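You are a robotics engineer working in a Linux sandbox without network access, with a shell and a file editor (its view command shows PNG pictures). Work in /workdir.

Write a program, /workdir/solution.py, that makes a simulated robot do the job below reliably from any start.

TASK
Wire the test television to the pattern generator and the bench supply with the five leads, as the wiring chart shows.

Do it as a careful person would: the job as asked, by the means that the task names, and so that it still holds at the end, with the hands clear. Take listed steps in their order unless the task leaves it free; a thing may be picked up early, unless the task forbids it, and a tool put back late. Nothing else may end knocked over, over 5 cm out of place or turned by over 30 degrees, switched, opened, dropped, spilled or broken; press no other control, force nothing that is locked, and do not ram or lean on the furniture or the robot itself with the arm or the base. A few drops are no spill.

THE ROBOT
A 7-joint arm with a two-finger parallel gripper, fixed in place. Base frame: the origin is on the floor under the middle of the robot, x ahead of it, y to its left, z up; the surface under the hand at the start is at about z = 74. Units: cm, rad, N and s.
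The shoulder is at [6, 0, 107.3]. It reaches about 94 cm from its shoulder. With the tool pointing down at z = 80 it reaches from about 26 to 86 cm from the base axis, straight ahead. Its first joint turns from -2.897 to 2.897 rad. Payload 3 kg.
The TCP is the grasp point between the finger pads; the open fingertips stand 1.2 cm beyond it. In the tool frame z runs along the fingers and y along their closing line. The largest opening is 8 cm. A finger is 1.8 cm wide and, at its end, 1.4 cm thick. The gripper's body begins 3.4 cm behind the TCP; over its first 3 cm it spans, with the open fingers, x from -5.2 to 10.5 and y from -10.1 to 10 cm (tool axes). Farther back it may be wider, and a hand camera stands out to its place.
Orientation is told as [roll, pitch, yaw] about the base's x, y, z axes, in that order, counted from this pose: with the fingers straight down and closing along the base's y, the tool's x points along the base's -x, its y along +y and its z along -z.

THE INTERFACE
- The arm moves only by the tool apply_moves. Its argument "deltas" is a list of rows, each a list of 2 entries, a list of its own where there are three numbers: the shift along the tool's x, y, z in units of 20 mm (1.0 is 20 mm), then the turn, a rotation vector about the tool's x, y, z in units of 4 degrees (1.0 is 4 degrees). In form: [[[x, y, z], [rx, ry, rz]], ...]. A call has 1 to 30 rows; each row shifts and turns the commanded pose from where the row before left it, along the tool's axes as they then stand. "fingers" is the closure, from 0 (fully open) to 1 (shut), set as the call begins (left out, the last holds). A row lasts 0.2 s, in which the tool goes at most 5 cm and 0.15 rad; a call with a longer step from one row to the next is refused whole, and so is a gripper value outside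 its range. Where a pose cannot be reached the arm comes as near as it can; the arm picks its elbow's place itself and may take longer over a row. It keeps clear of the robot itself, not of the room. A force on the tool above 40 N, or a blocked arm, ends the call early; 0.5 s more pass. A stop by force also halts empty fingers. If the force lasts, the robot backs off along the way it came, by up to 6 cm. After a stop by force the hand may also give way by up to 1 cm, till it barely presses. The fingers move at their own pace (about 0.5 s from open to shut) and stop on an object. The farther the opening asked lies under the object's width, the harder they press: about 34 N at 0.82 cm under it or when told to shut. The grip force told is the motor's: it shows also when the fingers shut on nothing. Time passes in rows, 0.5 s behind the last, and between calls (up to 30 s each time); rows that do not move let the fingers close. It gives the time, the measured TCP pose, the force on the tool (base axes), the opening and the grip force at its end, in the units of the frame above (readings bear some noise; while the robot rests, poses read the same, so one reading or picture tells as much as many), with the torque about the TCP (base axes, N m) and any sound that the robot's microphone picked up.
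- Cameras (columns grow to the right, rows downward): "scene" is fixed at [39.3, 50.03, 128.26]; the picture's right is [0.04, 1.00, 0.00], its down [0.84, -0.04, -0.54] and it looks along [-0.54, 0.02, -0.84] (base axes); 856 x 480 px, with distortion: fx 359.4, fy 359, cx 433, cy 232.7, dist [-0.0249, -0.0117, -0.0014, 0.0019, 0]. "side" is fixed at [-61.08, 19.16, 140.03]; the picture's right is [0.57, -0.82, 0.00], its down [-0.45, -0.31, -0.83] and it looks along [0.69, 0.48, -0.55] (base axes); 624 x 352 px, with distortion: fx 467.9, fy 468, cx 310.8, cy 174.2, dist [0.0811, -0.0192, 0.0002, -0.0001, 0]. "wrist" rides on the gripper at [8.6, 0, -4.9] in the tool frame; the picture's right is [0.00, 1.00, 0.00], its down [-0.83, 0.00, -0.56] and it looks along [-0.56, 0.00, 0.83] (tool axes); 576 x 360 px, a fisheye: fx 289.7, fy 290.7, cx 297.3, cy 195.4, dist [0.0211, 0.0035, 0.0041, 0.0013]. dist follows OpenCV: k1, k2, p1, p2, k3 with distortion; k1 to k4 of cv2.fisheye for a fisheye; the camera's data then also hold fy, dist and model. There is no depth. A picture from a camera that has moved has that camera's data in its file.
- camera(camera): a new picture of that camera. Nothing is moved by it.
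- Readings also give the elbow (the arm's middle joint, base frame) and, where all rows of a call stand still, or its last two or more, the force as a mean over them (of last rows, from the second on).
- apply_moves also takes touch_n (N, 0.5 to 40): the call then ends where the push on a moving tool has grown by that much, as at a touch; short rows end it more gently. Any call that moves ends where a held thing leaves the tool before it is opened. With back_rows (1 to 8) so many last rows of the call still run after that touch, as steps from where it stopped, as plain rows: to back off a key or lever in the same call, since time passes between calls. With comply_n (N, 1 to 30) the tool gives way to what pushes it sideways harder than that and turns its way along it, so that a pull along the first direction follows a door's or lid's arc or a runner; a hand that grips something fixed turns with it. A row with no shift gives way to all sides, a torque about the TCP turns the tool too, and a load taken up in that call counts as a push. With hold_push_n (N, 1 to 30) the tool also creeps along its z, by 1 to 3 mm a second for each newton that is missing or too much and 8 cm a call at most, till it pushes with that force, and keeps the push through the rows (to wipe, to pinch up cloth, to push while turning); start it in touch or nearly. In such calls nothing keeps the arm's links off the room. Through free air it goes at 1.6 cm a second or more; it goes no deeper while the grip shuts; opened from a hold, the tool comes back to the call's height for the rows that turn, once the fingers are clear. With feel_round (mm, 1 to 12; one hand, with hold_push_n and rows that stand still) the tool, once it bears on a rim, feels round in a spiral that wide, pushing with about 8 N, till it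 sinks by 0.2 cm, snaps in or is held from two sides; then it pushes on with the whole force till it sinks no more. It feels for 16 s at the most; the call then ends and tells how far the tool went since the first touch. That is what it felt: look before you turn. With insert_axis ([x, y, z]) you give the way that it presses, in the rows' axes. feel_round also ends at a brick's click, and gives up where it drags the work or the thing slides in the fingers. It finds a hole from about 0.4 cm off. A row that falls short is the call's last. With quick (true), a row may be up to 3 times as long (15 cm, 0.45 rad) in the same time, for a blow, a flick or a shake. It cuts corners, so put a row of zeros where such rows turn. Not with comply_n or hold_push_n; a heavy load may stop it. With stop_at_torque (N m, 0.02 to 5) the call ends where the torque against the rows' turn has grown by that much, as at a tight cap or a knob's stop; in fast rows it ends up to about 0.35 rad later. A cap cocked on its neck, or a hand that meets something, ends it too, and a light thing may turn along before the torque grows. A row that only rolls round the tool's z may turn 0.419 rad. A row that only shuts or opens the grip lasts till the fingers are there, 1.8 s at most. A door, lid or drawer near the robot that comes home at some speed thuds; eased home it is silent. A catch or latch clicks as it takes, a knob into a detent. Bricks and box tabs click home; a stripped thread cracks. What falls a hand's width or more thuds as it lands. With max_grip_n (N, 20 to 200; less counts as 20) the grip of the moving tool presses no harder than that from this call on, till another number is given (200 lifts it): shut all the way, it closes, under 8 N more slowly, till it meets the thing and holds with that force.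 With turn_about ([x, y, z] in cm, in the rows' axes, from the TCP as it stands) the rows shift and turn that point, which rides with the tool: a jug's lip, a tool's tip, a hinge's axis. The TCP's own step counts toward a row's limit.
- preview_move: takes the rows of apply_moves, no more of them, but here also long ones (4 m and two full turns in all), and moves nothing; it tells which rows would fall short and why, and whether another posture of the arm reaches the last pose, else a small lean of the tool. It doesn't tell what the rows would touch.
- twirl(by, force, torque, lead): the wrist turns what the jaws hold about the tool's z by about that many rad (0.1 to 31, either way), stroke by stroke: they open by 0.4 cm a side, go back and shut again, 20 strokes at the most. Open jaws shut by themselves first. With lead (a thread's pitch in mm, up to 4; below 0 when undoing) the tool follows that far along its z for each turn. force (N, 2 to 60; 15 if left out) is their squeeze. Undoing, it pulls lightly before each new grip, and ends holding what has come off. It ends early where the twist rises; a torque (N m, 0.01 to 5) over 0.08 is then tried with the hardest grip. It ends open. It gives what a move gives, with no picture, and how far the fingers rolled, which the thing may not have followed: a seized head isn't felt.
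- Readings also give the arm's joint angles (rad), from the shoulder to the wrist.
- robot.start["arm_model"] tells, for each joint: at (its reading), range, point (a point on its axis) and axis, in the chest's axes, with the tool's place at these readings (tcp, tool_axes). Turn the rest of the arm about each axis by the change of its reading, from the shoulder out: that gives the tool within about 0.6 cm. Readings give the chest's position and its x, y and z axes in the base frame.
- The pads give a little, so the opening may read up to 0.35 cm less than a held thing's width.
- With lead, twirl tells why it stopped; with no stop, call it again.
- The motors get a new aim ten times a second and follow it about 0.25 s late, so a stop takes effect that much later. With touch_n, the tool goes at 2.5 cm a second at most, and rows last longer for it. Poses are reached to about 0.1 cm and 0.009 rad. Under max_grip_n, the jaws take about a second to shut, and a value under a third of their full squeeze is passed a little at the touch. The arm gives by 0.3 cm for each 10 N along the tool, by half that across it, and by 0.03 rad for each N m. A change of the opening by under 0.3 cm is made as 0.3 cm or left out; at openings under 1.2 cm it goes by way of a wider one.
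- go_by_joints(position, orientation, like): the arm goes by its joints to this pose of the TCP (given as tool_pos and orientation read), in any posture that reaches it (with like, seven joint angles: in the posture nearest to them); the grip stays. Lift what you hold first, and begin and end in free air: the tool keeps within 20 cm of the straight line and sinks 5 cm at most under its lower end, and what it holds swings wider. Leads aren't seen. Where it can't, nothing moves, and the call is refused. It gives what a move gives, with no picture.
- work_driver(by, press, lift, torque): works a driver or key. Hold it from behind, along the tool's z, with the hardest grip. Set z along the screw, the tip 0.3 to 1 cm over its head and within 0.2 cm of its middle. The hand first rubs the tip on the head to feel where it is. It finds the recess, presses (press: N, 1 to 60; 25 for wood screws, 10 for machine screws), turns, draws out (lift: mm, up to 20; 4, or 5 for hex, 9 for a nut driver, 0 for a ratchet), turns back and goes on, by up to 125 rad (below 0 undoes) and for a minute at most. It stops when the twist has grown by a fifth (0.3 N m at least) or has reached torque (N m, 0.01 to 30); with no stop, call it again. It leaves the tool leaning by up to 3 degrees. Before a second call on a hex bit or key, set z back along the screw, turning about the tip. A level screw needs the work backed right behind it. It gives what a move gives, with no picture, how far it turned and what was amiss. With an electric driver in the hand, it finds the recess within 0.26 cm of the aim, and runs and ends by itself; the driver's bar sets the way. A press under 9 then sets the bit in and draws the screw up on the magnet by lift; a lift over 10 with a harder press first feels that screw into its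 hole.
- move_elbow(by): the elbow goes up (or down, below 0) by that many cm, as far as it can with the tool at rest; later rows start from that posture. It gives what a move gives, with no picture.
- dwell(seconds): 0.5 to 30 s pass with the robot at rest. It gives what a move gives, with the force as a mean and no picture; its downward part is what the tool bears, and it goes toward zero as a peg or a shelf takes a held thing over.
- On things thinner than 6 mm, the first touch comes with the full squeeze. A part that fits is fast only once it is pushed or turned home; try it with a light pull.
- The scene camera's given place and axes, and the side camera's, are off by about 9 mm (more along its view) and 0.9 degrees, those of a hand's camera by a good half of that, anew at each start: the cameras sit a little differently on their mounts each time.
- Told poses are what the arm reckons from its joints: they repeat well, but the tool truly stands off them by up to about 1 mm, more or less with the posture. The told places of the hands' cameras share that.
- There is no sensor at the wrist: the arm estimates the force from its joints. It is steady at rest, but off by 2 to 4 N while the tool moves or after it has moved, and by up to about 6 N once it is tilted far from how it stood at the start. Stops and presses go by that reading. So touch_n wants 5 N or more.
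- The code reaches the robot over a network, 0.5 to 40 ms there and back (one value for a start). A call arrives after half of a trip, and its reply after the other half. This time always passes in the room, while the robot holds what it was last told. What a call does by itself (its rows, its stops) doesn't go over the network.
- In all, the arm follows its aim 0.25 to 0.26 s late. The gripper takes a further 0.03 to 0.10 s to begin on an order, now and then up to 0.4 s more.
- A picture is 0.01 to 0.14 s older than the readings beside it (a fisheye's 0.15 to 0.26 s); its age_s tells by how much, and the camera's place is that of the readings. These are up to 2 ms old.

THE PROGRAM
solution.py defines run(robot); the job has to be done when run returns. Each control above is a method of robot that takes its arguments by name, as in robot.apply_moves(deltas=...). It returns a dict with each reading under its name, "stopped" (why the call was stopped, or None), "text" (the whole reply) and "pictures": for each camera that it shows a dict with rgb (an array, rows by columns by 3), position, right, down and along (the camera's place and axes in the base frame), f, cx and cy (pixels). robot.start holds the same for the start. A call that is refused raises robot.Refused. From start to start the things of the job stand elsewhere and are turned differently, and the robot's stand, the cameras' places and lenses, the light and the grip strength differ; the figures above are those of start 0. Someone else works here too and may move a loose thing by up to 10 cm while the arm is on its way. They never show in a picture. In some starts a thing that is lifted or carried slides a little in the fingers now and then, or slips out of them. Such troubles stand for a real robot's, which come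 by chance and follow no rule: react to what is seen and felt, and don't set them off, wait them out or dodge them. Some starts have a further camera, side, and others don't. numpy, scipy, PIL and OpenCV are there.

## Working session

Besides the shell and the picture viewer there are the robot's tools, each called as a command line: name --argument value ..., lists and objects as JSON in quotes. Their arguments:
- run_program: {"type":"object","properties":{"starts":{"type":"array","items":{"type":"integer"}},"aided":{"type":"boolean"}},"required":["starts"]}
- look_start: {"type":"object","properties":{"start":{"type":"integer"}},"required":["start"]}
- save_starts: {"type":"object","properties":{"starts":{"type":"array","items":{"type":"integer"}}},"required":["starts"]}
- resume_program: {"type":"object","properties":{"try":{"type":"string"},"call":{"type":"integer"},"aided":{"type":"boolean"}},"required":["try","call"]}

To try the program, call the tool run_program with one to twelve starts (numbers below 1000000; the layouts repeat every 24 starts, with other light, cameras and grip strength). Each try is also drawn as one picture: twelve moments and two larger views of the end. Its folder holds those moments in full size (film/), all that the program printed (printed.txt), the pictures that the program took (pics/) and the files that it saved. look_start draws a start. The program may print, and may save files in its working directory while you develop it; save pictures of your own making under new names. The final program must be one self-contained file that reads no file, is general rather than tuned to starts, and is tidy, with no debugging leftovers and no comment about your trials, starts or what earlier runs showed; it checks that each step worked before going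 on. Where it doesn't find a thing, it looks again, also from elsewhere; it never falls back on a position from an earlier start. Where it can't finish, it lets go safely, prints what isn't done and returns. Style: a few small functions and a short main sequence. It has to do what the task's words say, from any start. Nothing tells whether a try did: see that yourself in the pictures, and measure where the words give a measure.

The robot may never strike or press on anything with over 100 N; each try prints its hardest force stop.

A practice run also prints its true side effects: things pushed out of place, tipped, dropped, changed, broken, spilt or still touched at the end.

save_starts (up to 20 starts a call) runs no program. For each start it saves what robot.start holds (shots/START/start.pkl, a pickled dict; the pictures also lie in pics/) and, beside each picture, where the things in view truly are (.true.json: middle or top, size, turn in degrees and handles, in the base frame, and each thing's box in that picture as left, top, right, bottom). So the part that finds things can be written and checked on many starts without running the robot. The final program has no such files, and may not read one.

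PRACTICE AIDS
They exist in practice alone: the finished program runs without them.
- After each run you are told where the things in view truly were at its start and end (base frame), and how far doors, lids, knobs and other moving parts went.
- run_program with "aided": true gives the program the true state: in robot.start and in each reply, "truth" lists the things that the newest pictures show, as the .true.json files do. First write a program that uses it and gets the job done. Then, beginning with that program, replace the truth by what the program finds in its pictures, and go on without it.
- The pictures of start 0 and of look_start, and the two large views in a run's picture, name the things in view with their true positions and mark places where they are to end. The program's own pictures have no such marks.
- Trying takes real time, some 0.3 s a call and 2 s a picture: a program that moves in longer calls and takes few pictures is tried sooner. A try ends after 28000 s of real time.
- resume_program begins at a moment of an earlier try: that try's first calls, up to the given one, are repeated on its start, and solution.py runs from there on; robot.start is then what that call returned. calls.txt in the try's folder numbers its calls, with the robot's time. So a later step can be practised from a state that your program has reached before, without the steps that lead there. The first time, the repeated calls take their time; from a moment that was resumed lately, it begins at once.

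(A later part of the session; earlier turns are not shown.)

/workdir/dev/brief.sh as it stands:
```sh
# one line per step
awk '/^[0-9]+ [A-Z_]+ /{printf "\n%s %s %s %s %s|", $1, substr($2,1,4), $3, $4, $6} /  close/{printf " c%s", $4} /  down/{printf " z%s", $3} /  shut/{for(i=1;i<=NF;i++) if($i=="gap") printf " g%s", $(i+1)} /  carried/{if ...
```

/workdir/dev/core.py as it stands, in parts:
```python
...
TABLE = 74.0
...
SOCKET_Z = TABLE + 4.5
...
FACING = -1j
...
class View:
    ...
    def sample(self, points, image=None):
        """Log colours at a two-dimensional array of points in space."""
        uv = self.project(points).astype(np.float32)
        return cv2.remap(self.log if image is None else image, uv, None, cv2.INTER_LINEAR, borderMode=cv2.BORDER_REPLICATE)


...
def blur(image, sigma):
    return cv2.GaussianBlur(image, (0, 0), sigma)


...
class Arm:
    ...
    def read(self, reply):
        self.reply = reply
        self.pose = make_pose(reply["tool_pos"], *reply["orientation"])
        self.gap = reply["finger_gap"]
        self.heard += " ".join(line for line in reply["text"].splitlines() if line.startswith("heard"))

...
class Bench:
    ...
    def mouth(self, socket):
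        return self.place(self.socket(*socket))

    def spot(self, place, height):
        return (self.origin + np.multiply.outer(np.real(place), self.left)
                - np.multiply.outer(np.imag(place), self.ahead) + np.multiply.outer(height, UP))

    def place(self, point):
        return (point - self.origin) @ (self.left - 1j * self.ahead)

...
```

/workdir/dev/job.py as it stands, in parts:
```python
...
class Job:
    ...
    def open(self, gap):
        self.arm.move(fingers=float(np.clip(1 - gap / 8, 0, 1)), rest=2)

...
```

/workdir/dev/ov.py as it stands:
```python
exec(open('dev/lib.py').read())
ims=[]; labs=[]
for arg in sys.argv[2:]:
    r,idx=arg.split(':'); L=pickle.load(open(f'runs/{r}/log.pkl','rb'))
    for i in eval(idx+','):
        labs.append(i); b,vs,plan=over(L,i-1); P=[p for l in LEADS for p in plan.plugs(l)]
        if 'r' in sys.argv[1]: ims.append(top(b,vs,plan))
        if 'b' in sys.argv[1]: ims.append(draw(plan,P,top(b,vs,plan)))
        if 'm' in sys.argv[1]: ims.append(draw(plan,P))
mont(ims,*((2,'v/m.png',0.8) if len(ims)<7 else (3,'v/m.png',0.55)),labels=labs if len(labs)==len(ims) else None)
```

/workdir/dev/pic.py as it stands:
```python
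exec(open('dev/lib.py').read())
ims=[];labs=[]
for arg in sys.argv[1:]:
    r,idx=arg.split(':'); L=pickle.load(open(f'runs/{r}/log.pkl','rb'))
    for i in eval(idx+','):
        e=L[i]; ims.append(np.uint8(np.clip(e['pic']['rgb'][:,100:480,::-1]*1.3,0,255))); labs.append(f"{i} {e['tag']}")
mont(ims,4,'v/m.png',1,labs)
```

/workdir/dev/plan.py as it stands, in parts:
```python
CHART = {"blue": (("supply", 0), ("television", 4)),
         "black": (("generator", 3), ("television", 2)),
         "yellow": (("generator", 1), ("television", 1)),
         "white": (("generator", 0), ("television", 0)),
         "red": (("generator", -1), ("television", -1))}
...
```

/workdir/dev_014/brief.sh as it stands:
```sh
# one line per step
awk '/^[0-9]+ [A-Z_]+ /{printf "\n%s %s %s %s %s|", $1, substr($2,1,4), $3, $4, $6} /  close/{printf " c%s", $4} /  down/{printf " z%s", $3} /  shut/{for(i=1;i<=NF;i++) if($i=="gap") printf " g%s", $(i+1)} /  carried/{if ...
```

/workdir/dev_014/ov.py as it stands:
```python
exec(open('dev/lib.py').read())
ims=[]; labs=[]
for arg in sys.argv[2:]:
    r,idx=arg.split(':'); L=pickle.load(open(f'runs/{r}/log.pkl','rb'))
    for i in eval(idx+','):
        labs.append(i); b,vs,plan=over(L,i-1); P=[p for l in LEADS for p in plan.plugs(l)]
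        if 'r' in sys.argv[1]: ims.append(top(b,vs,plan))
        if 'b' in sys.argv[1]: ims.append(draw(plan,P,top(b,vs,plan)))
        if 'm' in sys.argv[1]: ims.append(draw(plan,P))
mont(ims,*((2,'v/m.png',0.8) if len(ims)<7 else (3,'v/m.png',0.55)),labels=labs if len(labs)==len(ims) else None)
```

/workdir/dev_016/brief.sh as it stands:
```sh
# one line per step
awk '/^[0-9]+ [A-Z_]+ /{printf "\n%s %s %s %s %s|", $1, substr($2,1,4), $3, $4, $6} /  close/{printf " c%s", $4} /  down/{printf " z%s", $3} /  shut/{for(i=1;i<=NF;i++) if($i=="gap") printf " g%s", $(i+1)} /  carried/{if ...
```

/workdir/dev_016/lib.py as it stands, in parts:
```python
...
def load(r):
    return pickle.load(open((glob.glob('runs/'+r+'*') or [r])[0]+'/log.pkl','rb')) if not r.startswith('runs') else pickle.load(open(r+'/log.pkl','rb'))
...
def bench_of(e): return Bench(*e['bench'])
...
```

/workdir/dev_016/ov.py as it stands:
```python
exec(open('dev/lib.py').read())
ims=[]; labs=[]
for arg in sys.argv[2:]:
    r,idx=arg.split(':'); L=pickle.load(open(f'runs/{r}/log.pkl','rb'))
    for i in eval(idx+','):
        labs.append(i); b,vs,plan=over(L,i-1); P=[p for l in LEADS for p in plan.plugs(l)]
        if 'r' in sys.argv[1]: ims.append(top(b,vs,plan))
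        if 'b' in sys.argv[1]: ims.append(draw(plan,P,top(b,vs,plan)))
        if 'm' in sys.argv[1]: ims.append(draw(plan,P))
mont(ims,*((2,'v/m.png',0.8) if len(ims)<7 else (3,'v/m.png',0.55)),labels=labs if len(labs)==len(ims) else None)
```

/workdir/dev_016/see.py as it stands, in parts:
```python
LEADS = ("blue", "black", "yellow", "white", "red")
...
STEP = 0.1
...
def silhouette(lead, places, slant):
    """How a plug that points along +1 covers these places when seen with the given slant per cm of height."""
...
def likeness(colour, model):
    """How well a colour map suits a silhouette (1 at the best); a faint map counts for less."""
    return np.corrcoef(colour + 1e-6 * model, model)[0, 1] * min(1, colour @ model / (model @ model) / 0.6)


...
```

```bash
cd /workdir && cat dev/ins.py; awk '/^80 /,/^101 /' runs/022_start94/notes.txt | grep -E "likeness blue|^[0-9]|inspected"; python - <<'E'
import pickle
L=pickle.load(open('runs/022_start94/log.pkl','rb'))
print([(i,e['tag']) for i,e in enumerate(L)][78:102])
E
python dev/pic.py 022_start94:84,85,86,87,88,89,93,94
```

```text
exec(open('dev/lib.py').read())
ims=[]
for r in sys.argv[1:]:
    L=pickle.load(open(f'runs/{r}/log.pkl','rb')); E=[e for e in L if e['tag']=='inspect'][-2:]
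    b=bench_of(E[0]); vs=sorted([view(e) for e in E],key=lambda v:-b.place(v.eye).real)
    row=[]
    for v,c in zip(vs[::-1],(-37-2j,-8-2j)):
        t=TopView(b,v,c,30+12j,4.5); pts=b.spot(t.places,4.5)
        row.append(np.vstack([np.clip(v.sample(pts,v.picture['rgb'])[...,::-1]*1.4,0,255).astype(np.uint8),paint(t.colours)]))
    ims.append(cv2.resize(np.hstack(row),None,fx=1.8,fy=1.8,interpolation=cv2.INTER_CUBIC))
cv2.imwrite('v/m.png',np.vstack(ims))
80 PLUG_IN blue (-21.2+21.4j) grip (-0.3+0j) 1.62 0.17 2.2
   likeness blue 0.94 0.2
   likeness blue 0.46 -0.4
  inspected False
   likeness blue 0.84 0.2
   likeness blue 0.42 -0.6
  inspected True
88 LAY_FREE blue (-10.6+9.7j) grip (-0.3-0j) 1.65 0 2.2
   likeness blue 0.76 0.5
   likeness blue 0.44 -0.4
  inspected True
93 RAKE blue (-10.7+1j) grip (-9.7+0.8j) 1.5 0.35 10.89
   likeness blue 0.68 1.4
   likeness blue 0.88 0.2
99 SEAT blue supply grip 1.4
99 SEAT blue television grip 0.2
  inspected False
101 RAKE yellow (5.3+8.8j) grip (0.5-1.2j) 1.5 0.35 3.05
[(78, 'look_down'), (79, 'look_down'), (80, 'inspect'), (81, 'inspect'), (82, 'check_plug'), (83, 'plug_in'), (84, 'inspect'), (85, 'inspect'), (86, 'look_down'), (87, 'look_down'), (88, 'inspect'), (89, 'inspect'), (90, 'check_plug'), (91, 'look_down'), (92, 'look_down'), (93, 'inspect'), (94, 'inspect'), (95, 'look_down'), (96, 'look_down'), (97, 'inspect'), (98, 'inspect'), (99, 'look_down'), (100, 'look_down'), (101, 'look_down')]
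```

View /workdir/v/m.png

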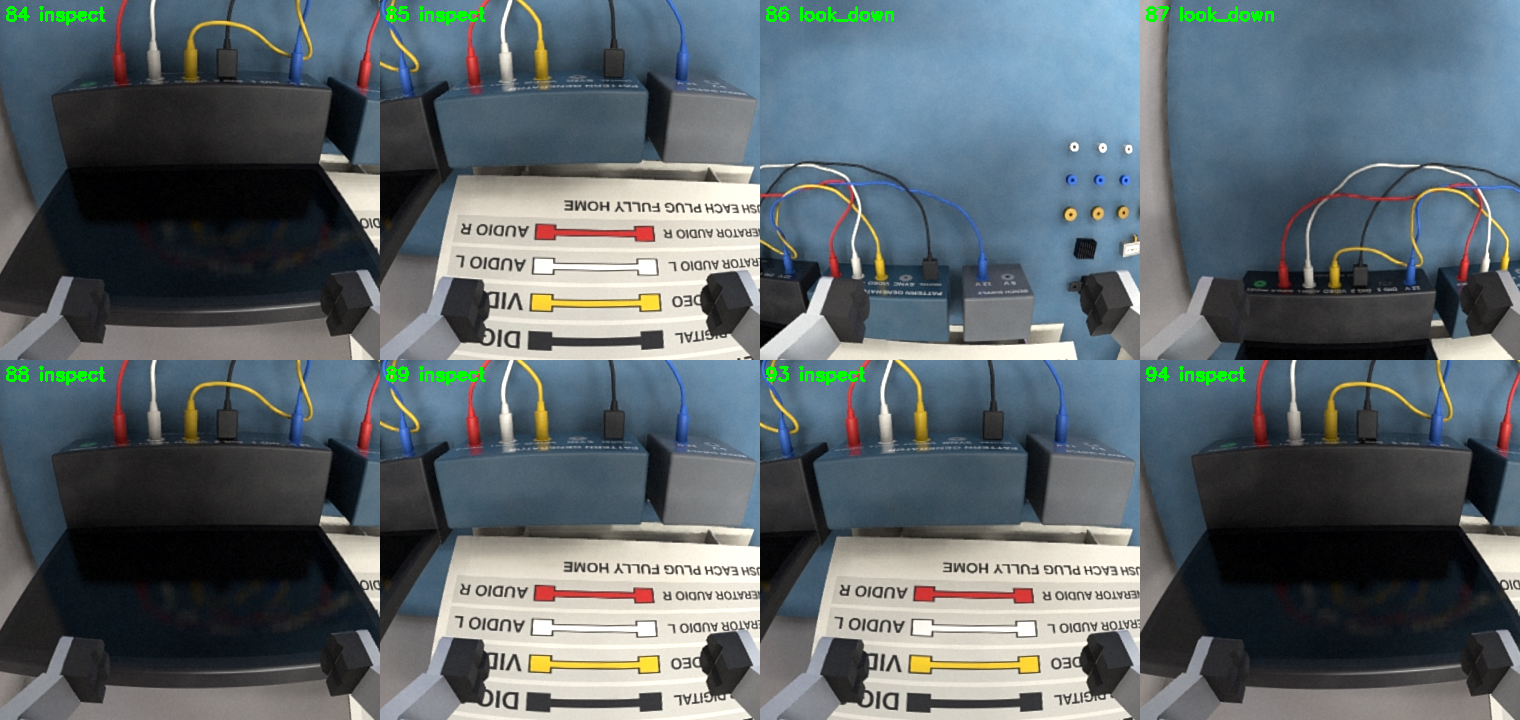

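```bash
cd /workdir && cat > dev/t13.py <<'E'
exec(open('dev/lib.py').read())
def variants(bench, views, lead, home):
    view, height = min(views, key=lambda v: abs(bench.place(v.eye) - home)), SOCKET_Z - TABLE
    strip = np.arange(-9, 9, STEP) + 1j * np.arange(0, 3.6, STEP)[:, None]
    log = blur(view.sample(bench.spot(home + strip, height)), 0.7)
    near = abs(strip.real) < 1.8
    rel = (log - np.median(log, axis=1, keepdims=True))[near]
    r,g,b = rel.T
    slant = (bench.place(view.eye) - home) / (view.eye[2] - TABLE - height)
    outs=np.arange(-0.6, 1.5, 0.1); S=[silhouette(lead, strip[near] / FACING + out, slant / FACING) for out in outs]
    def sc(t):
        colour = np.clip(t / max(0.25, 0.9 * np.percentile(t, 90)), 0, 1)
        return max((likeness(colour, m), o) for m,o in zip(S,outs))
    own={'blue':b-r,'black':r-b-2*np.maximum(0,r-0.3),'yellow':g-b,'white':np.minimum(r-b,2*b+0.3),'red':r-g}[lead]
    return sc(abs(r-b)),sc(own)
R=[]
for r in sorted(sum((glob.glob('runs/'+p+'*') for p in sys.argv[1:]),[])):
    L=pickle.load(open(r+'/log.pkl','rb')); I=[i for i,e in enumerate(L) if e['tag']=='inspect']
    for i in I[::2]:
        b=bench_of(L[i]); vs=[view(L[i]),view(L[i+1])]
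        for lead in CHART:
            for s in CHART[lead]:
                a,c=variants(b,vs,lead,b.mouth(s)+1.5j); R.append((r[5:],i,lead,s[0][:3],s in L[i]['empty'][lead],*a,*c))
pickle.dump(R,open('v/t13.pkl','wb'))
for lead in LEADS:
    for emp in (False,True):
        a=np.array([x[5:] for x in R if x[2]==lead and x[4]==emp])
        if len(a): print(lead,emp,len(a),'old',np.percentile(a[:,0],[0,5,50,95,100]),'new',np.percentile(a[:,2],[0,5,50,95,100]), 'out',np.percentile(a[:,1],[1,50,99]),np.percentile(a[:,3],[1,50,99]))
for x in R:
    if (not x[4] and (min(x[5],x[7])<0.7 or max(x[6],x[8])>0.45)) or (x[4] and max(x[5],x[7])>0.4): print(*x[:5],np.round(x[5:],2))
E
python dev/t13.py 014 016 017 022
```

```text
blue False 198 old [-0.    0.58  0.9   0.98  0.99] new [-0.    0.76  0.94  0.98  0.99] out [-0.4 -0.   0.5] [-0.2  -0.    0.91]
blue True 68 old [-0.01 -0.01  0.    0.13  0.88] new [-0.   -0.    0.    0.13  0.97] out [-0.6 -0.1  1.2] [-0.6  0.1  1.4]
black False 178 old [-0.04  0.63  0.93  0.96  0.97] new [0.43 0.88 0.95 0.97 0.97] out [-0.6 -0.2 -0. ] [-0.3 -0.1 -0. ]
black True 88 old [-0.02 -0.02  0.03  0.22  0.29] new [-0.01 -0.   -0.    0.01  0.06] out [-0.6 -0.1  1.4] [-0.6 -0.5  1.4]
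yellow False 237 old [0.   0.84 0.96 0.99 1.  ] new [0.   0.9  0.98 0.99 1.  ] out [-0.1 -0.   0.2] [-0.1  -0.    0.81]
yellow True 29 old [-0.02 -0.02 -0.    0.09  0.1 ] new [-0.   -0.    0.01  0.02  0.03] out [-0.6 -0.6  0.6] [-0.6 -0.   1.4]
white False 203 old [-0.2  -0.07  0.39  0.86  0.98] new [0.35 0.57 0.9  0.97 0.98] out [-0.6 -0.   0.9] [-0.1  0.6  1.4]
white True 63 old [-0.01  0.    0.14  0.26  0.86] new [-0.01 -0.    0.    0.    0.86] out [-0.6  -0.3   1.28] [-0.6  1.4  1.4]
red False 229 old [0.   0.81 0.95 0.99 0.99] new [0.   0.84 0.97 0.99 0.99] out [-0.2 -0.   0.3] [-0.1   0.1   0.47]
red True 37 old [-0.04 -0.02  0.    0.04  0.06] new [-0.01 -0.    0.01  0.02  0.03] out [-0.6  -0.4   0.73] [-0.6  0.1  1.4]
014_start28 79 white gen False [ 0.24 -0.3   0.88  0.6 ]
014_start28 91 white gen False [ 0.38 -0.1   0.91  0.3 ]
014_start28 97 white gen False [ 0.4  -0.    0.93  0.6 ]
014_start28 103 white gen False [ 0.4  -0.1   0.94  0.4 ]
014_start28 103 white tel False [0.24 0.2  0.85 1.  ]
014_start28 108 white gen False [ 0.41 -0.1   0.93  0.3 ]
014_start28 108 white tel False [0.27 0.2  0.85 0.7 ]
014_start28 113 black tel False [ 0.64 -0.2   0.93 -0.1 ]
014_start28 113 white gen False [ 0.18 -0.2   0.9   0.5 ]
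014_start28 113 white tel False [0.41 0.1  0.93 0.3 ]
014_start28 118 blue sup False [0.68 0.3  0.75 0.7 ]
014_start28 118 black tel False [ 0.64 -0.2   0.93 -0.1 ]
014_start28 118 white gen False [ 0.3  -0.1   0.88  0.8 ]
014_start28 118 white tel False [0.41 0.1  0.91 0.3 ]
014_start28 123 black tel False [ 0.65 -0.3   0.92 -0.2 ]
014_start28 123 white gen False [ 0.39 -0.2   0.92  0.4 ]
014_start28 123 white tel False [0.3 0.1 0.9 0.4]
014_start28 131 black tel False [ 0.68 -0.2   0.92 -0.1 ]
014_start28 131 white gen False [ 0.23 -0.1   0.86  0.3 ]
014_start28 131 white tel False [0.34 0.1  0.92 0.3 ]
014_start28 136 white gen False [ 0.26 -0.2   0.88  0.9 ]
014_start28 136 white tel False [0.43 0.1  0.91 0.2 ]
014_start28 141 black tel False [ 0.44 -0.2   0.91 -0.  ]
014_start28 141 white gen False [ 0.25 -0.6   0.92  0.4 ]
014_start28 141 white tel False [0.26 0.3  0.9  0.5 ]
014_start35 63 white gen False [ 0.08 -0.6   0.83  1.  ]
014_start35 63 white tel False [0.35 0.1  0.85 0.6 ]
014_start35 68 white gen False [ 0.04 -0.6   0.82  0.8 ]
014_start35 68 white tel False [0.32 0.3  0.86 0.8 ]
014_start35 74 white gen False [ 0.05 -0.6   0.76  0.5 ]
014_start35 74 white tel False [-0.1  -0.6   0.48  1.  ]
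014_start35 82 white gen False [0.04 0.4  0.65 1.  ]
014_start35 82 white tel False [-0.11 -0.6   0.48  1.1 ]
014_start36 46 white gen False [0.58 0.1  0.81 1.  ]
014_start36 65 white gen False [0.35 0.2  0.91 1.  ]
014_start36 65 white tel False [ 0.38 -0.    0.93  0.4 ]
014_start37 86 white gen False [ 0.44 -0.1   0.9   0.3 ]
014_start37 86 white tel False [ 0.05 -0.2   0.71  0.1 ]
014_start38 72 white gen False [0.59 0.1  0.96 0.5 ]
014_start38 72 white tel False [0.33 0.2  0.8  1.  ]
014_start40 71 white tel False [ 0.55 -0.    0.94  0.4 ]
014_start41 79 white tel False [0.26 0.1  0.87 0.9 ]
014_start42 83 black tel False [ 0.63 -0.4   0.69 -0.3 ]
014_start42 83 white gen False [0.58 0.1  0.94 0.9 ]
014_start42 83 white tel False [ 0.47 -0.    0.84  0.3 ]
014_start42 91 white gen False [0.45 0.1  0.9  1.  ]
014_start42 91 white tel False [0.19 0.3  0.84 1.1 ]
016_start48 61 white tel False [ 0.24 -0.    0.84  0.4 ]
016_start48 69 white gen False [0.59 0.1  0.96 0.4 ]
016_start48 69 white tel False [ 0.34 -0.    0.82  1.  ]
016_start49 41 blue sup False [ 0.5  -0.2   0.88  0.1 ]
016_start49 65 blue sup False [ 0.55 -0.2   0.92  0.1 ]
016_start49 65 white gen False [ 0.12 -0.6   0.85  1.  ]
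016_start49 65 white tel False [-0.05 -0.6   0.55  0.9 ]
016_start50 51 blue tel False [ 0.55 -0.6   0.93  0.1 ]
016_start50 65 white gen False [ 0.67 -0.    0.96  0.4 ]
016_start50 87 white gen False [0.44 0.1  0.92 0.8 ]
016_start50 87 white tel False [-0.01 -0.    0.77  0.3 ]
016_start51 64 blue sup False [ 0.65 -0.1   0.87  0.1 ]
016_start51 64 white gen False [ 0.34 -0.1   0.91  0.3 ]
016_start51 64 white tel False [ 0.18 -0.2   0.83  0.7 ]
016_start52 46 white gen False [ 0.24 -0.    0.88  0.6 ]
016_start52 60 black tel False [-0.04 -0.6   0.43 -0.1 ]
016_start52 60 white gen False [ 0.26 -0.3   0.89  0.3 ]
016_start52 64 white gen False [ 0.09 -0.1   0.79  0.7 ]
016_start52 64 white tel False [0.06 0.1  0.78 0.4 ]
016_start53 69 white gen False [ 0.4  -0.1   0.84  1.  ]
016_start53 69 white tel False [0.43 0.1  0.91 0.4 ]
016_start54 64 blue sup False [ 0.56 -0.2   0.79 -0.  ]
016_start54 64 white gen False [0.34 0.1  0.85 1.1 ]
016_start54 64 white tel False [-0.01  0.9   0.65  1.1 ]
016_start55 67 white gen False [0.63 0.2  0.95 0.5 ]
016_start55 67 white tel False [0.42 0.2  0.94 0.5 ]
016_start56 65 white gen False [ 0.07 -0.    0.83  0.9 ]
016_start56 65 white tel False [0.31 0.1  0.92 0.3 ]
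016_start57 25 blue tel False [ 0.66 -0.3   0.94 -0.2 ]
016_start57 71 white gen False [ 0.69 -0.1   0.95  0.1 ]
016_start57 71 white tel False [0.21 0.1  0.77 1.1 ]
016_start58 76 white gen False [ 0.49 -0.    0.94  0.5 ]
016_start58 76 white tel False [ 0.06 -0.6   0.81  0.9 ]
016_start59 69 white gen False [0.27 0.1  0.9  1.  ]
016_start59 69 white tel False [0.11 0.6  0.72 1.4 ]
017_start60 66 black tel False [ 0.61 -0.2   0.86 -0.1 ]
017_start60 66 white gen False [-0.    0.1   0.76  0.8 ]
017_start60 66 white tel False [0.21 0.5  0.83 1.1 ]
017_start61 51 white gen False [-0.    0.3   0.67  0.8 ]
017_start61 57 white gen False [ 0.02 -0.    0.83  0.8 ]
017_start61 73 blue sup False [ 0.7  -0.    0.79  0.1 ]
017_start61 73 white gen False [-0.02  0.8   0.57  1.4 ]
017_start61 73 white tel False [0.02 0.1  0.71 0.3 ]
017_start62 69 white gen False [0.34 0.1  0.9  1.  ]
017_start62 69 white tel False [0.28 0.1  0.87 1.  ]
017_start63 69 white gen False [0.48 0.1  0.95 0.7 ]
017_start63 69 white tel False [0.39 0.1  0.89 0.8 ]
017_start64 55 white tel False [0.09 0.2  0.83 1.  ]
017_start64 65 white tel False [0.34 0.1  0.86 0.4 ]
017_start64 69 white gen False [ 0.57 -0.    0.96  0.2 ]
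017_start64 69 white tel False [0.36 0.2  0.94 0.4 ]
017_start65 59 white tel False [ 0.17 -0.    0.83  1.  ]
017_start65 65 white tel False [ 0.16 -0.    0.82  1.  ]
017_start65 70 white tel False [ 0.1  -0.1   0.79  0.9 ]
017_start65 80 white tel False [ 0.17 -0.    0.82  1.  ]
017_start65 86 white tel False [ 0.38 -0.    0.82  0.8 ]
017_start65 96 white tel False [0.22 0.1  0.88 0.9 ]
017_start65 104 white tel False [ 0.26 -0.    0.86  0.8 ]
017_start65 120 white tel False [0.21 0.1  0.86 1.  ]
017_start65 146 blue sup False [ 0.69 -0.    0.89  0.1 ]
017_start65 146 white tel False [ 0.21 -0.    0.81  1.  ]
017_start65 154 blue sup False [ 0.69 -0.1   0.94 -0.  ]
017_start65 154 white tel False [0.27 0.1  0.84 0.9 ]
017_start65 176 white tel False [0.22 0.1  0.84 1.  ]
017_start66 68 blue sup False [0.44 0.2  0.76 0.5 ]
017_start66 68 white gen False [-0.07 -0.6   0.73 -0.6 ]
017_start66 68 white tel False [-0.02 -0.6   0.42  1.  ]
017_start67 60 white gen False [ 0.54 -0.    0.93  0.5 ]
017_start67 66 white gen False [ 0.69 -0.    0.96  0.5 ]
017_start67 72 white gen False [ 0.54 -0.    0.94  0.5 ]
017_start67 76 white gen False [ 0.49 -0.1   0.89  0.9 ]
017_start67 82 white gen False [ 0.45 -0.    0.93  0.7 ]
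017_start67 87 white gen False [ 0.44 -0.    0.93  0.6 ]
017_start67 93 white gen False [ 0.55 -0.    0.93  0.4 ]
017_start67 109 white gen False [ 0.54 -0.1   0.94  0.5 ]
017_start67 109 white tel False [0.39 0.2  0.85 1.  ]
017_start67 114 white gen False [ 0.5  -0.    0.94  0.7 ]
017_start67 114 white tel False [ 0.47 -0.2   0.86  0.3 ]
017_start67 122 white gen False [ 0.5  -0.    0.92  0.3 ]
017_start67 122 white tel False [ 0.48 -0.    0.89  0.4 ]
017_start67 127 yellow tel False [0.58 1.2  0.59 1.1 ]
017_start67 127 white gen False [ 0.55 -0.1   0.94  0.3 ]
017_start67 127 white tel False [0.29 1.4  0.46 1.4 ]
017_start67 127 red tel False [0.59 0.9  0.63 1.  ]
017_start67 131 yellow tel False [0.  0.1 0.  1.4]
017_start67 131 white gen False [ 0.44 -0.    0.94  0.5 ]
017_start67 131 white tel True [0.86 0.1  0.86 0.1 ]
017_start67 131 red tel False [ 0.  -0.   0.  -0.6]
017_start67 135 white gen False [ 0.53 -0.1   0.94  0.4 ]
017_start67 141 white gen False [0.55 0.1  0.95 0.6 ]
017_start67 147 white gen False [ 0.49 -0.2   0.9   0.5 ]
017_start67 147 white tel False [0.52 0.2  0.87 0.8 ]
017_start67 151 white gen False [ 0.44 -0.    0.9   0.8 ]
017_start67 151 white tel False [-0.   -0.6   0.74  0.1 ]
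017_start68 65 white gen False [ 0.32 -0.    0.91  0.8 ]
017_start68 65 white tel False [0.31 0.1  0.86 0.8 ]
017_start69 68 blue sup False [0.58 0.5  0.72 0.7 ]
017_start69 68 black tel False [ 0.39 -0.1   0.87 -0.  ]
017_start69 68 white gen False [-0.11  0.9   0.46  1.4 ]
017_start69 68 white tel False [-0.17 -0.6   0.35  1.2 ]
017_start70 114 white gen False [ 0.38 -0.    0.88  1.  ]
017_start70 114 white tel False [0.52 0.3  0.92 1.  ]
017_start71 69 white tel False [ 0.2  -0.1   0.86  1.  ]
022_start84 66 white gen False [0.68 0.1  0.95 0.3 ]
022_start84 66 white tel False [ 0.41 -0.    0.94  0.2 ]
022_start85 71 white gen False [ 0.2  -0.    0.89  1.  ]
022_start85 71 white tel False [0.19 0.3  0.85 1.  ]
022_start85 79 white gen False [0.16 0.3  0.89 1.1 ]
022_start85 79 white tel False [0.14 0.4  0.84 1.1 ]
022_start86 72 white gen False [-0.08 -0.6   0.57  1.  ]
022_start86 72 white tel False [-0.   -0.6   0.68  1.  ]
022_start87 58 blue tel False [ 0.69 -0.4   0.96 -0.1 ]
022_start87 58 white tel False [0.29 0.1  0.85 0.8 ]
022_start87 63 white tel False [0.53 0.1  0.94 0.9 ]
022_start87 68 white tel False [0.36 0.2  0.92 1.  ]
022_start88 80 white gen False [0.41 0.1  0.94 0.7 ]
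022_start88 80 white tel False [0.47 0.1  0.93 0.7 ]
022_start89 59 white gen False [0.91 0.1  0.94 0.9 ]
022_start89 59 white tel False [0.42 0.1  0.87 1.  ]
022_start89 65 white gen False [0.78 0.1  0.96 0.7 ]
022_start89 65 white tel False [0.57 0.2  0.94 0.9 ]
022_start89 71 white gen False [0.87 0.2  0.97 0.5 ]
022_start89 71 white tel False [0.47 0.1  0.91 1.  ]
022_start89 75 white gen False [0.69 0.2  0.96 0.8 ]
022_start89 75 white tel False [0.48 0.2  0.88 1.  ]
022_start90 71 blue sup False [ 0.42 -0.1   0.75  0.8 ]
022_start90 71 white gen False [ 0.27 -0.    0.9   1.  ]
022_start90 71 white tel False [ 0.79 -0.    0.91  0.6 ]
022_start90 75 blue sup False [ 0.51 -0.    0.88  0.3 ]
022_start90 75 white gen False [ 0.04 -0.6   0.82  0.8 ]
022_start90 75 white tel False [ 0.07 -0.    0.75  0.8 ]
022_start91 78 white gen False [ 0.44 -0.    0.79  1.  ]
022_start91 78 white tel False [-0.15 -0.6   0.72 -0.1 ]
022_start91 78 red gen False [0.73 0.3  0.76 0.5 ]
022_start91 83 black tel False [ 0.63 -0.2   0.92 -0.1 ]
022_start91 83 white gen False [ 0.49 -0.    0.91  0.4 ]
022_start91 83 white tel False [ 0.53 -0.1   0.95  0.2 ]
022_start91 159 black tel False [ 0.53 -0.1   0.91 -0.1 ]
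022_start91 159 white gen False [ 0.43 -0.1   0.89  0.4 ]
022_start91 159 white tel False [ 0.57 -0.    0.92  0.2 ]
022_start91 185 black tel False [ 0.53 -0.1   0.88 -0.1 ]
022_start91 185 white gen False [0.46 0.1  0.81 0.9 ]
022_start91 185 white tel False [-0.1  -0.6   0.72  0.2 ]
022_start92 64 white gen False [ 0.62 -0.    0.93  0.5 ]
022_start92 64 white tel False [ 0.55 -0.    0.93  0.4 ]
022_start92 68 white gen False [0.74 0.1  0.96 0.5 ]
022_start92 68 white tel False [0.62 0.2  0.94 0.7 ]
022_start93 75 black tel False [ 0.59 -0.2   0.85 -0.2 ]
022_start93 75 white gen False [0.27 0.2  0.91 1.  ]
022_start93 75 white tel False [-0.05  0.7   0.6   1.  ]
022_start94 80 blue sup False [0.69 0.3  0.74 0.6 ]
022_start94 80 white gen False [ 0.61 -0.    0.94  0.4 ]
022_start94 84 blue tel False [0.59 0.1  0.97 0.3 ]
022_start94 84 black tel False [ 0.55 -0.6   0.89 -0.1 ]
022_start94 84 white tel False [0.55 0.1  0.95 0.3 ]
022_start94 88 blue tel True [ 0.55 -0.    0.97  0.2 ]
022_start94 88 white tel False [ 0.51 -0.    0.94  0.3 ]
022_start94 93 blue sup False [0.69 0.4  0.74 0.6 ]
022_start94 93 blue tel True [ 0.57 -0.    0.97  0.2 ]
022_start94 93 black tel False [ 0.64 -0.6   0.9  -0.2 ]
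022_start94 93 white tel False [ 0.56 -0.    0.96  0.2 ]
022_start94 97 blue sup False [0.6  1.4  0.67 1.4 ]
022_start94 97 blue tel True [0.88 0.2  0.88 0.2 ]
022_start94 97 yellow gen False [ 0.08 -0.6   0.    1.4 ]
022_start94 97 white tel False [0.51 0.1  0.91 0.6 ]
022_start94 127 white tel False [ 0.39 -0.    0.89  0.5 ]
022_start95 61 blue sup False [-0.   0.2 -0.   0.3]
022_start95 65 black tel False [ 0.69 -0.3   0.91 -0.2 ]
022_start95 65 red tel False [0.94 0.2  0.96 0.5 ]
022_start95 75 white gen False [ 0.02 -0.6   0.82  0.6 ]
022_start95 75 white tel False [-0.2  -0.6   0.46 -0.6 ]
022_start95 81 white gen False [-0.03 -0.6   0.76  0.3 ]
022_start95 81 white tel False [0.7  0.1  0.97 0.5 ]
022_start95 85 blue sup False [0.38 0.6  0.63 1.2 ]
022_start95 85 white gen False [ 0.21 -0.6   0.87  0.5 ]
022_start95 85 white tel False [-0.07 -0.6   0.49  1.  ]
022_start95 87 blue sup False [ 0.28 -0.    0.69  0.9 ]
022_start95 87 white gen False [ 0.18 -0.6   0.89  0.6 ]
022_start95 87 white tel False [-0.09 -0.6   0.48  1.  ]
```

```bash
cd /workdir && grep -h "likeness" runs/022_start*/notes.txt | python -c "
import sys,numpy as np,collections
D=collections.defaultdict(list)
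for l in sys.stdin:
    w=l.split(); D[w[1]].append((float(w[2]),float(w[3])))
for k,v in D.items():
    v=np.array(v); print(k,np.histogram(v[:,0],np.arange(-.2,1.05,.1))[0], np.percentile(v[v[:,0]>.5,1],[1,50,99]))
"; python - <<'E'
exec(open('dev/lib.py').read())
ims=[]
for r,i in (('022_start95',85),('022_start94',84),('017_start69',68),('022_start90',71),('016_start52',60)):
    L=pickle.load(open(f'runs/{r}/log.pkl','rb')); b=bench_of(L[i]); vs=sorted([view(L[i]),view(L[i+1])],key=lambda v:b.place(v.eye).real)
    row=[]
    for v,c in zip(vs,(-35-1j,-8-1j)):
        pl=c+np.arange(0,30,0.1)+1j*np.arange(0,8,0.1)[:,None]; row.append(np.clip(v.sample(b.spot(pl,4.5),v.picture['rgb'])[...,::-1]*1.5,0,255).astype(np.uint8))
    ims.append(cv2.resize(np.hstack(row),None,fx=2.2,fy=2.2,interpolation=cv2.INTER_CUBIC))
cv2.imwrite('v/m.png',np.vstack(ims))
E
```

```text
blue [ 0  0 14  0  0  0  3  0  2  4  6 41] [-0.1    0.2    0.984]
black [ 0  9  9  0  0  0  0  0  0  0  4 48] [-0.249 -0.1    0.   ]
yellow [ 0  0  2  0  0  0  0  0  0  1  6 61] [-0.   0.1  0.3]
white [ 0  4  4  0  0  0  0  0  0  0  4 58] [-0.   0.2  0.5]
red [ 0  3  3  0  0  0  0  0  0  2  5 57] [-0.1  0.1  0.3]
```

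View /workdir/v/m.png

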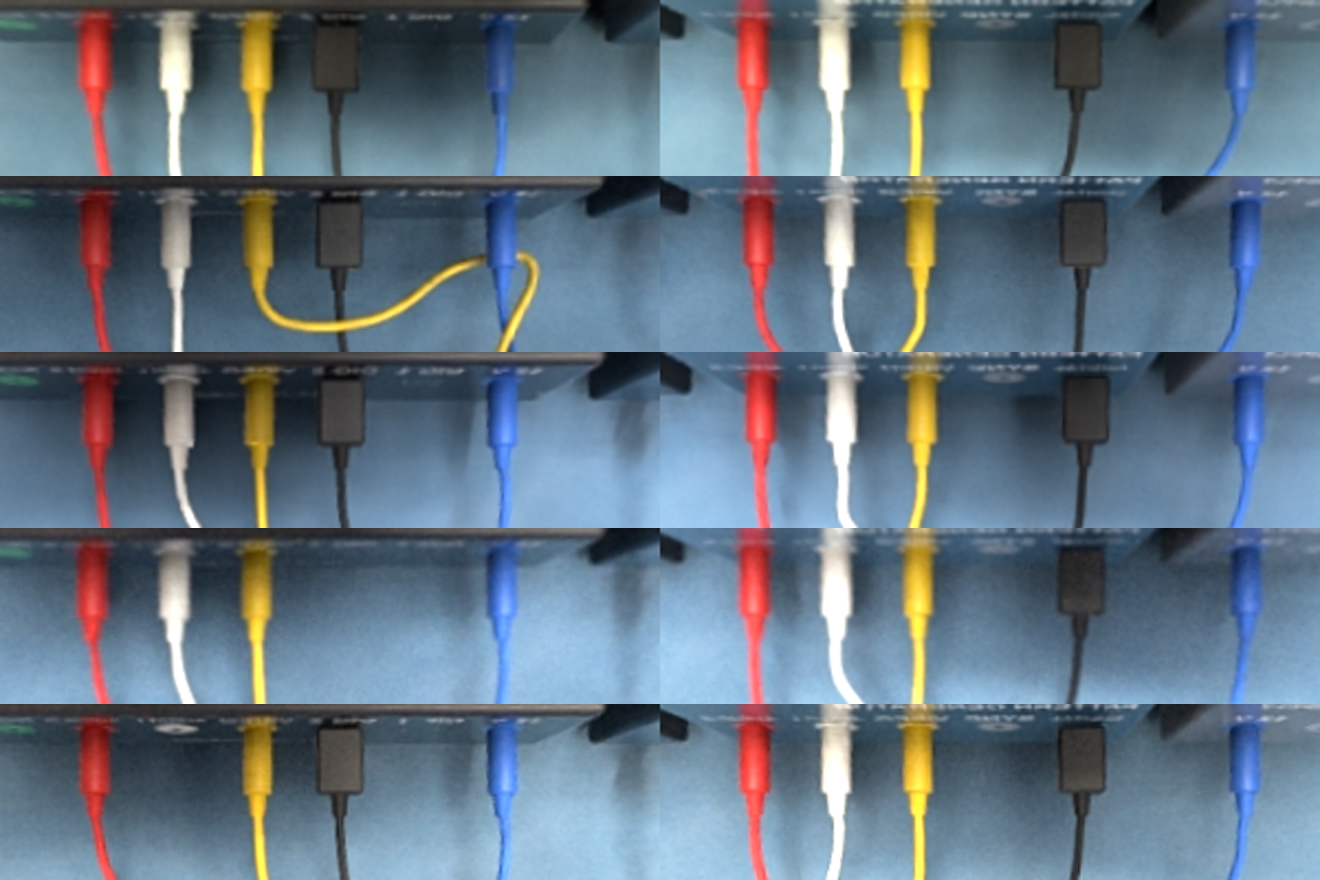

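```bash
cd /workdir && cat > dev/t13.py <<'E'
exec(open('dev/lib.py').read())
import os
def strips():
    R=[]
    for r in sorted(sum((glob.glob('runs/'+p+'*') for p in ('014','016','017','022')),[])):
        L=pickle.load(open(r+'/log.pkl','rb')); I=[i for i,e in enumerate(L) if e['tag']=='inspect']
        for i in I[::2]:
            bench=bench_of(L[i]); views=[view(L[i]),view(L[i+1])]
            for lead in CHART:
                for s in CHART[lead]:
                    home=bench.mouth(s)+1.5j
                    v, height = min(views, key=lambda v: abs(bench.place(v.eye) - home)), SOCKET_Z - TABLE
                    log = blur(v.sample(bench.spot(home + strip, height)), 0.7)
                    slant = (bench.place(v.eye) - home) / (v.eye[2] - TABLE - height)
                    R.append((r[5:],i,lead,s[0][:3],s in L[i]['empty'][lead],log,np.float32([silhouette(lead, strip[near] / FACING + out, slant / FACING) for out in outs])))
    return R
strip = np.arange(-9, 9, STEP) + 1j * np.arange(0, 3.6, STEP)[:, None]; near = abs(strip.real) < 1.8; outs=np.arange(-0.6, 1.5, 0.1)
if not os.path.exists('v/t13b.pkl'): pickle.dump(strips(),open('v/t13b.pkl','wb'))
R=pickle.load(open('v/t13b.pkl','rb'))
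def sc(x,w,cap,signed=True):
    t=x[5]@np.float32(w); t=(t-np.median(t,axis=1,keepdims=True))[near]
    if not signed: t=abs(t)
    c=np.clip(t/np.clip(0.9*np.percentile(t,90),0.25,cap),0,1)
    return max((likeness(c,m),o) for m,o in zip(x[6],outs))
for lead,ws in (('blue',[(-1,0,1),(0,-1.5,1.5),(-.5,-1,1.5),(-.3,-1.2,1.5)]),('black',[(1,0,-1)]),('white',[(1,0,-1)]),('yellow',[(1,0,-1),(0,1,-1)]),('red',[(1,0,-1),(1,-1,0)])):
    X=[x for x in R if x[2]==lead]; emp=np.array([x[4] for x in X])
    for w,cap,sg in [((1,0,-1),9,False)]+[(w,c,True) for w in ws for c in (9,0.5)]:
        a=np.array([sc(x,w,cap,sg) for x in X]); f=a[~emp]; g=f[f[:,0]>.5]
        print(lead,w,cap,sg,'in',np.sort(f[:,0])[:6],'empty',np.sort(a[emp,0])[-5:],'out',np.percentile(g[:,1],[5,50,95]),np.sort(g[:,1])[-4:])
E
python dev/t13.py
```

```text
blue (1, 0, -1) 9 False in [0.05 0.46 0.68 0.68 0.74 0.74] empty [0.08 0.09 0.42 0.44 0.88] out [-0.1  0.1  0.4] [0.5 0.5 0.6 1.4]
blue (-1, 0, 1) 9 True in [0.   0.69 0.69 0.74 0.75 0.77] empty [0.02 0.02 0.88 0.97 0.98] out [-0.1   0.1   0.42] [0.6 0.6 0.7 1.4]
blue (-1, 0, 1) 0.5 True in [0.   0.69 0.69 0.74 0.75 0.77] empty [0.02 0.02 0.89 0.97 0.98] out [-0.1   0.1   0.42] [0.6 0.6 0.7 1.4]
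blue (0, -1.5, 1.5) 9 True in [0.   0.7  0.7  0.75 0.76 0.78] empty [0.02 0.04 0.89 0.98 0.98] out [-0.1  0.1  0.4] [0.4 0.4 0.4 0.5]
blue (0, -1.5, 1.5) 0.5 True in [0.   0.7  0.7  0.75 0.76 0.78] empty [0.02 0.04 0.89 0.98 0.98] out [-0.1  0.1  0.4] [0.4 0.4 0.4 0.5]
blue (-0.5, -1, 1.5) 9 True in [0.   0.69 0.69 0.75 0.75 0.77] empty [0.03 0.03 0.89 0.98 0.98] out [-0.1  0.1  0.4] [0.5 0.5 0.5 1.4]
blue (-0.5, -1, 1.5) 0.5 True in [0.   0.7  0.7  0.75 0.75 0.77] empty [0.03 0.03 0.89 0.97 0.98] out [-0.   0.1  0.4] [0.5 0.6 0.6 1.4]
blue (-0.3, -1.2, 1.5) 9 True in [0.   0.69 0.7  0.75 0.75 0.78] empty [0.03 0.04 0.89 0.98 0.98] out [-0.1  0.1  0.4] [0.5 0.5 0.5 1.4]
blue (-0.3, -1.2, 1.5) 0.5 True in [0.   0.7  0.7  0.75 0.75 0.77] empty [0.03 0.04 0.89 0.97 0.98] out [-0.   0.1  0.4] [0.5 0.5 0.5 1.4]
black (1, 0, -1) 9 False in [0.82 0.84 0.86 0.86 0.87 0.88] empty [0.03 0.03 0.04 0.04 0.04] out [-0.3 -0.1 -0. ] [-0.  -0.   0.1  0.1]
black (1, 0, -1) 9 True in [0.83 0.86 0.86 0.86 0.88 0.88] empty [0.01 0.01 0.01 0.02 0.03] out [-0.3 -0.1 -0. ] [-0.  -0.   0.1  0.1]
black (1, 0, -1) 0.5 True in [0.83 0.86 0.86 0.86 0.88 0.88] empty [0.01 0.01 0.01 0.02 0.03] out [-0.3 -0.1 -0. ] [-0.  -0.   0.1  0.1]
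white (1, 0, -1) 9 False in [0.47 0.77 0.78 0.79 0.81 0.81] empty [0.07 0.09 0.11 0.11 0.86] out [-0.    0.15  0.3 ] [0.4 0.5 0.5 0.5]
white (1, 0, -1) 9 True in [0.48 0.77 0.78 0.8  0.81 0.82] empty [0.04 0.05 0.06 0.09 0.87] out [-0.   0.2  0.4] [0.5 0.5 0.6 0.8]
white (1, 0, -1) 0.5 True in [0.48 0.77 0.78 0.8  0.81 0.82] empty [0.04 0.05 0.06 0.09 0.87] out [-0.   0.2  0.4] [0.5 0.5 0.6 0.8]
yellow (1, 0, -1) 9 False in [-0.    0.03  0.59  0.79  0.84  0.86] empty [0.13 0.13 0.13 0.14 0.14] out [-0.    0.1   0.23] [0.3 0.3 0.3 1.1]
yellow (1, 0, -1) 9 True in [0.   0.03 0.59 0.79 0.84 0.86] empty [0.13 0.13 0.13 0.14 0.14] out [-0.   0.1  0.3] [0.3 0.3 0.3 1.1]
yellow (1, 0, -1) 0.5 True in [0.   0.03 0.6  0.78 0.82 0.83] empty [0.13 0.13 0.13 0.14 0.14] out [0.5 0.8 1. ] [1.1 1.1 1.1 1.4]
yellow (0, 1, -1) 9 True in [0.   0.   0.59 0.79 0.83 0.85] empty [0.03 0.03 0.03 0.03 0.04] out [-0.1 -0.   0.2] [0.2 0.2 0.3 1.1]
yellow (0, 1, -1) 0.5 True in [0.   0.   0.59 0.78 0.82 0.84] empty [0.03 0.03 0.03 0.03 0.04] out [0.2 0.3 0.6] [0.8 0.8 0.9 1.4]
red (1, 0, -1) 9 False in [0.01 0.63 0.76 0.79 0.8  0.8 ] empty [0.04 0.05 0.05 0.05 0.07] out [-0.1 -0.   0.2] [0.3 0.3 0.3 0.9]
red (1, 0, -1) 9 True in [0.02 0.64 0.76 0.8  0.8  0.81] empty [0.05 0.06 0.06 0.06 0.09] out [-0.1  -0.    0.26] [0.3 0.3 0.3 0.9]
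red (1, 0, -1) 0.5 True in [0.02 0.64 0.76 0.79 0.79 0.79] empty [0.05 0.06 0.06 0.06 0.09] out [0.3 0.5 0.9] [1.  1.  1.  1.1]
red (1, -1, 0) 9 True in [0.   0.64 0.76 0.8  0.8  0.8 ] empty [0.03 0.04 0.04 0.04 0.06] out [-0.   0.1  0.3] [0.4 0.4 0.4 0.9]
red (1, -1, 0) 0.5 True in [0.   0.64 0.76 0.79 0.79 0.8 ] empty [0.03 0.04 0.04 0.04 0.06] out [0.3 0.5 0.9] [1.  1.  1.  1.1]
```

```bash
cd /workdir && sh dev/brief.sh runs/022_start87 | sed -n 18,34p | cut -c1-120; python dev/ov.py r 022_start87:63,68,73,77,80,105
```

```text
63 PLUG white (13.2+12.6j) 0j| c0.95 z2.67
68 LAY_ white (13.2+12.7j) 0j| c0.95 z2.04 g1.12
73 PLUG white (6.7+26.3j) (-0.3-0j)| c0.95 z1.69 g1.15 SNAP (0.06-0.04j)
77 LAY_ black (14+29.6j) (-0.3-0j)| c0.95 z1.42 g2.0
80 PLUG blue (9.6+15.2j) (-0.8+0j)| c0.98 z2.4
83 PLUG red (10.4+17.3j) (-0+0.6j)| c0.99 z2.67
86 PLUG red (10.4+17.3j) 0.6j| c0.98 z2.65
89 PLUG blue (9.6+15.1j) (-0.8-0j)| c0.98 z2.46
92 PLUG black (11.4+31.1j) (-0.3-0j)| c0.97 z1.6 g2.0 SNAP (0.09+0.09j)
96 LAY_ red (10.4+17.5j) 0.6j| c0.99 z2.62
99 LAY_ blue (9.6+15.2j) (-0.8+0j)| c0.98 z2.4
102 PLUG red (10.4+17.4j) 0.6j| c0.99 z2.6
105 PLUG blue (9.6+15.2j) (-0.8-0j)| c0.98 z2.39
108 LAY_ red (10.3+17.5j) 0.6j| c0.99 z2.61
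111 LAY_ blue (9.6+15.2j) (-0.8-0j)| c0.98 z2.39
114 PLUG blue (9.6+15.2j) 0j| c0.99 z2.61
117 PLUG red (10.4+17.4j) 0j| c0.98 z2.62
```

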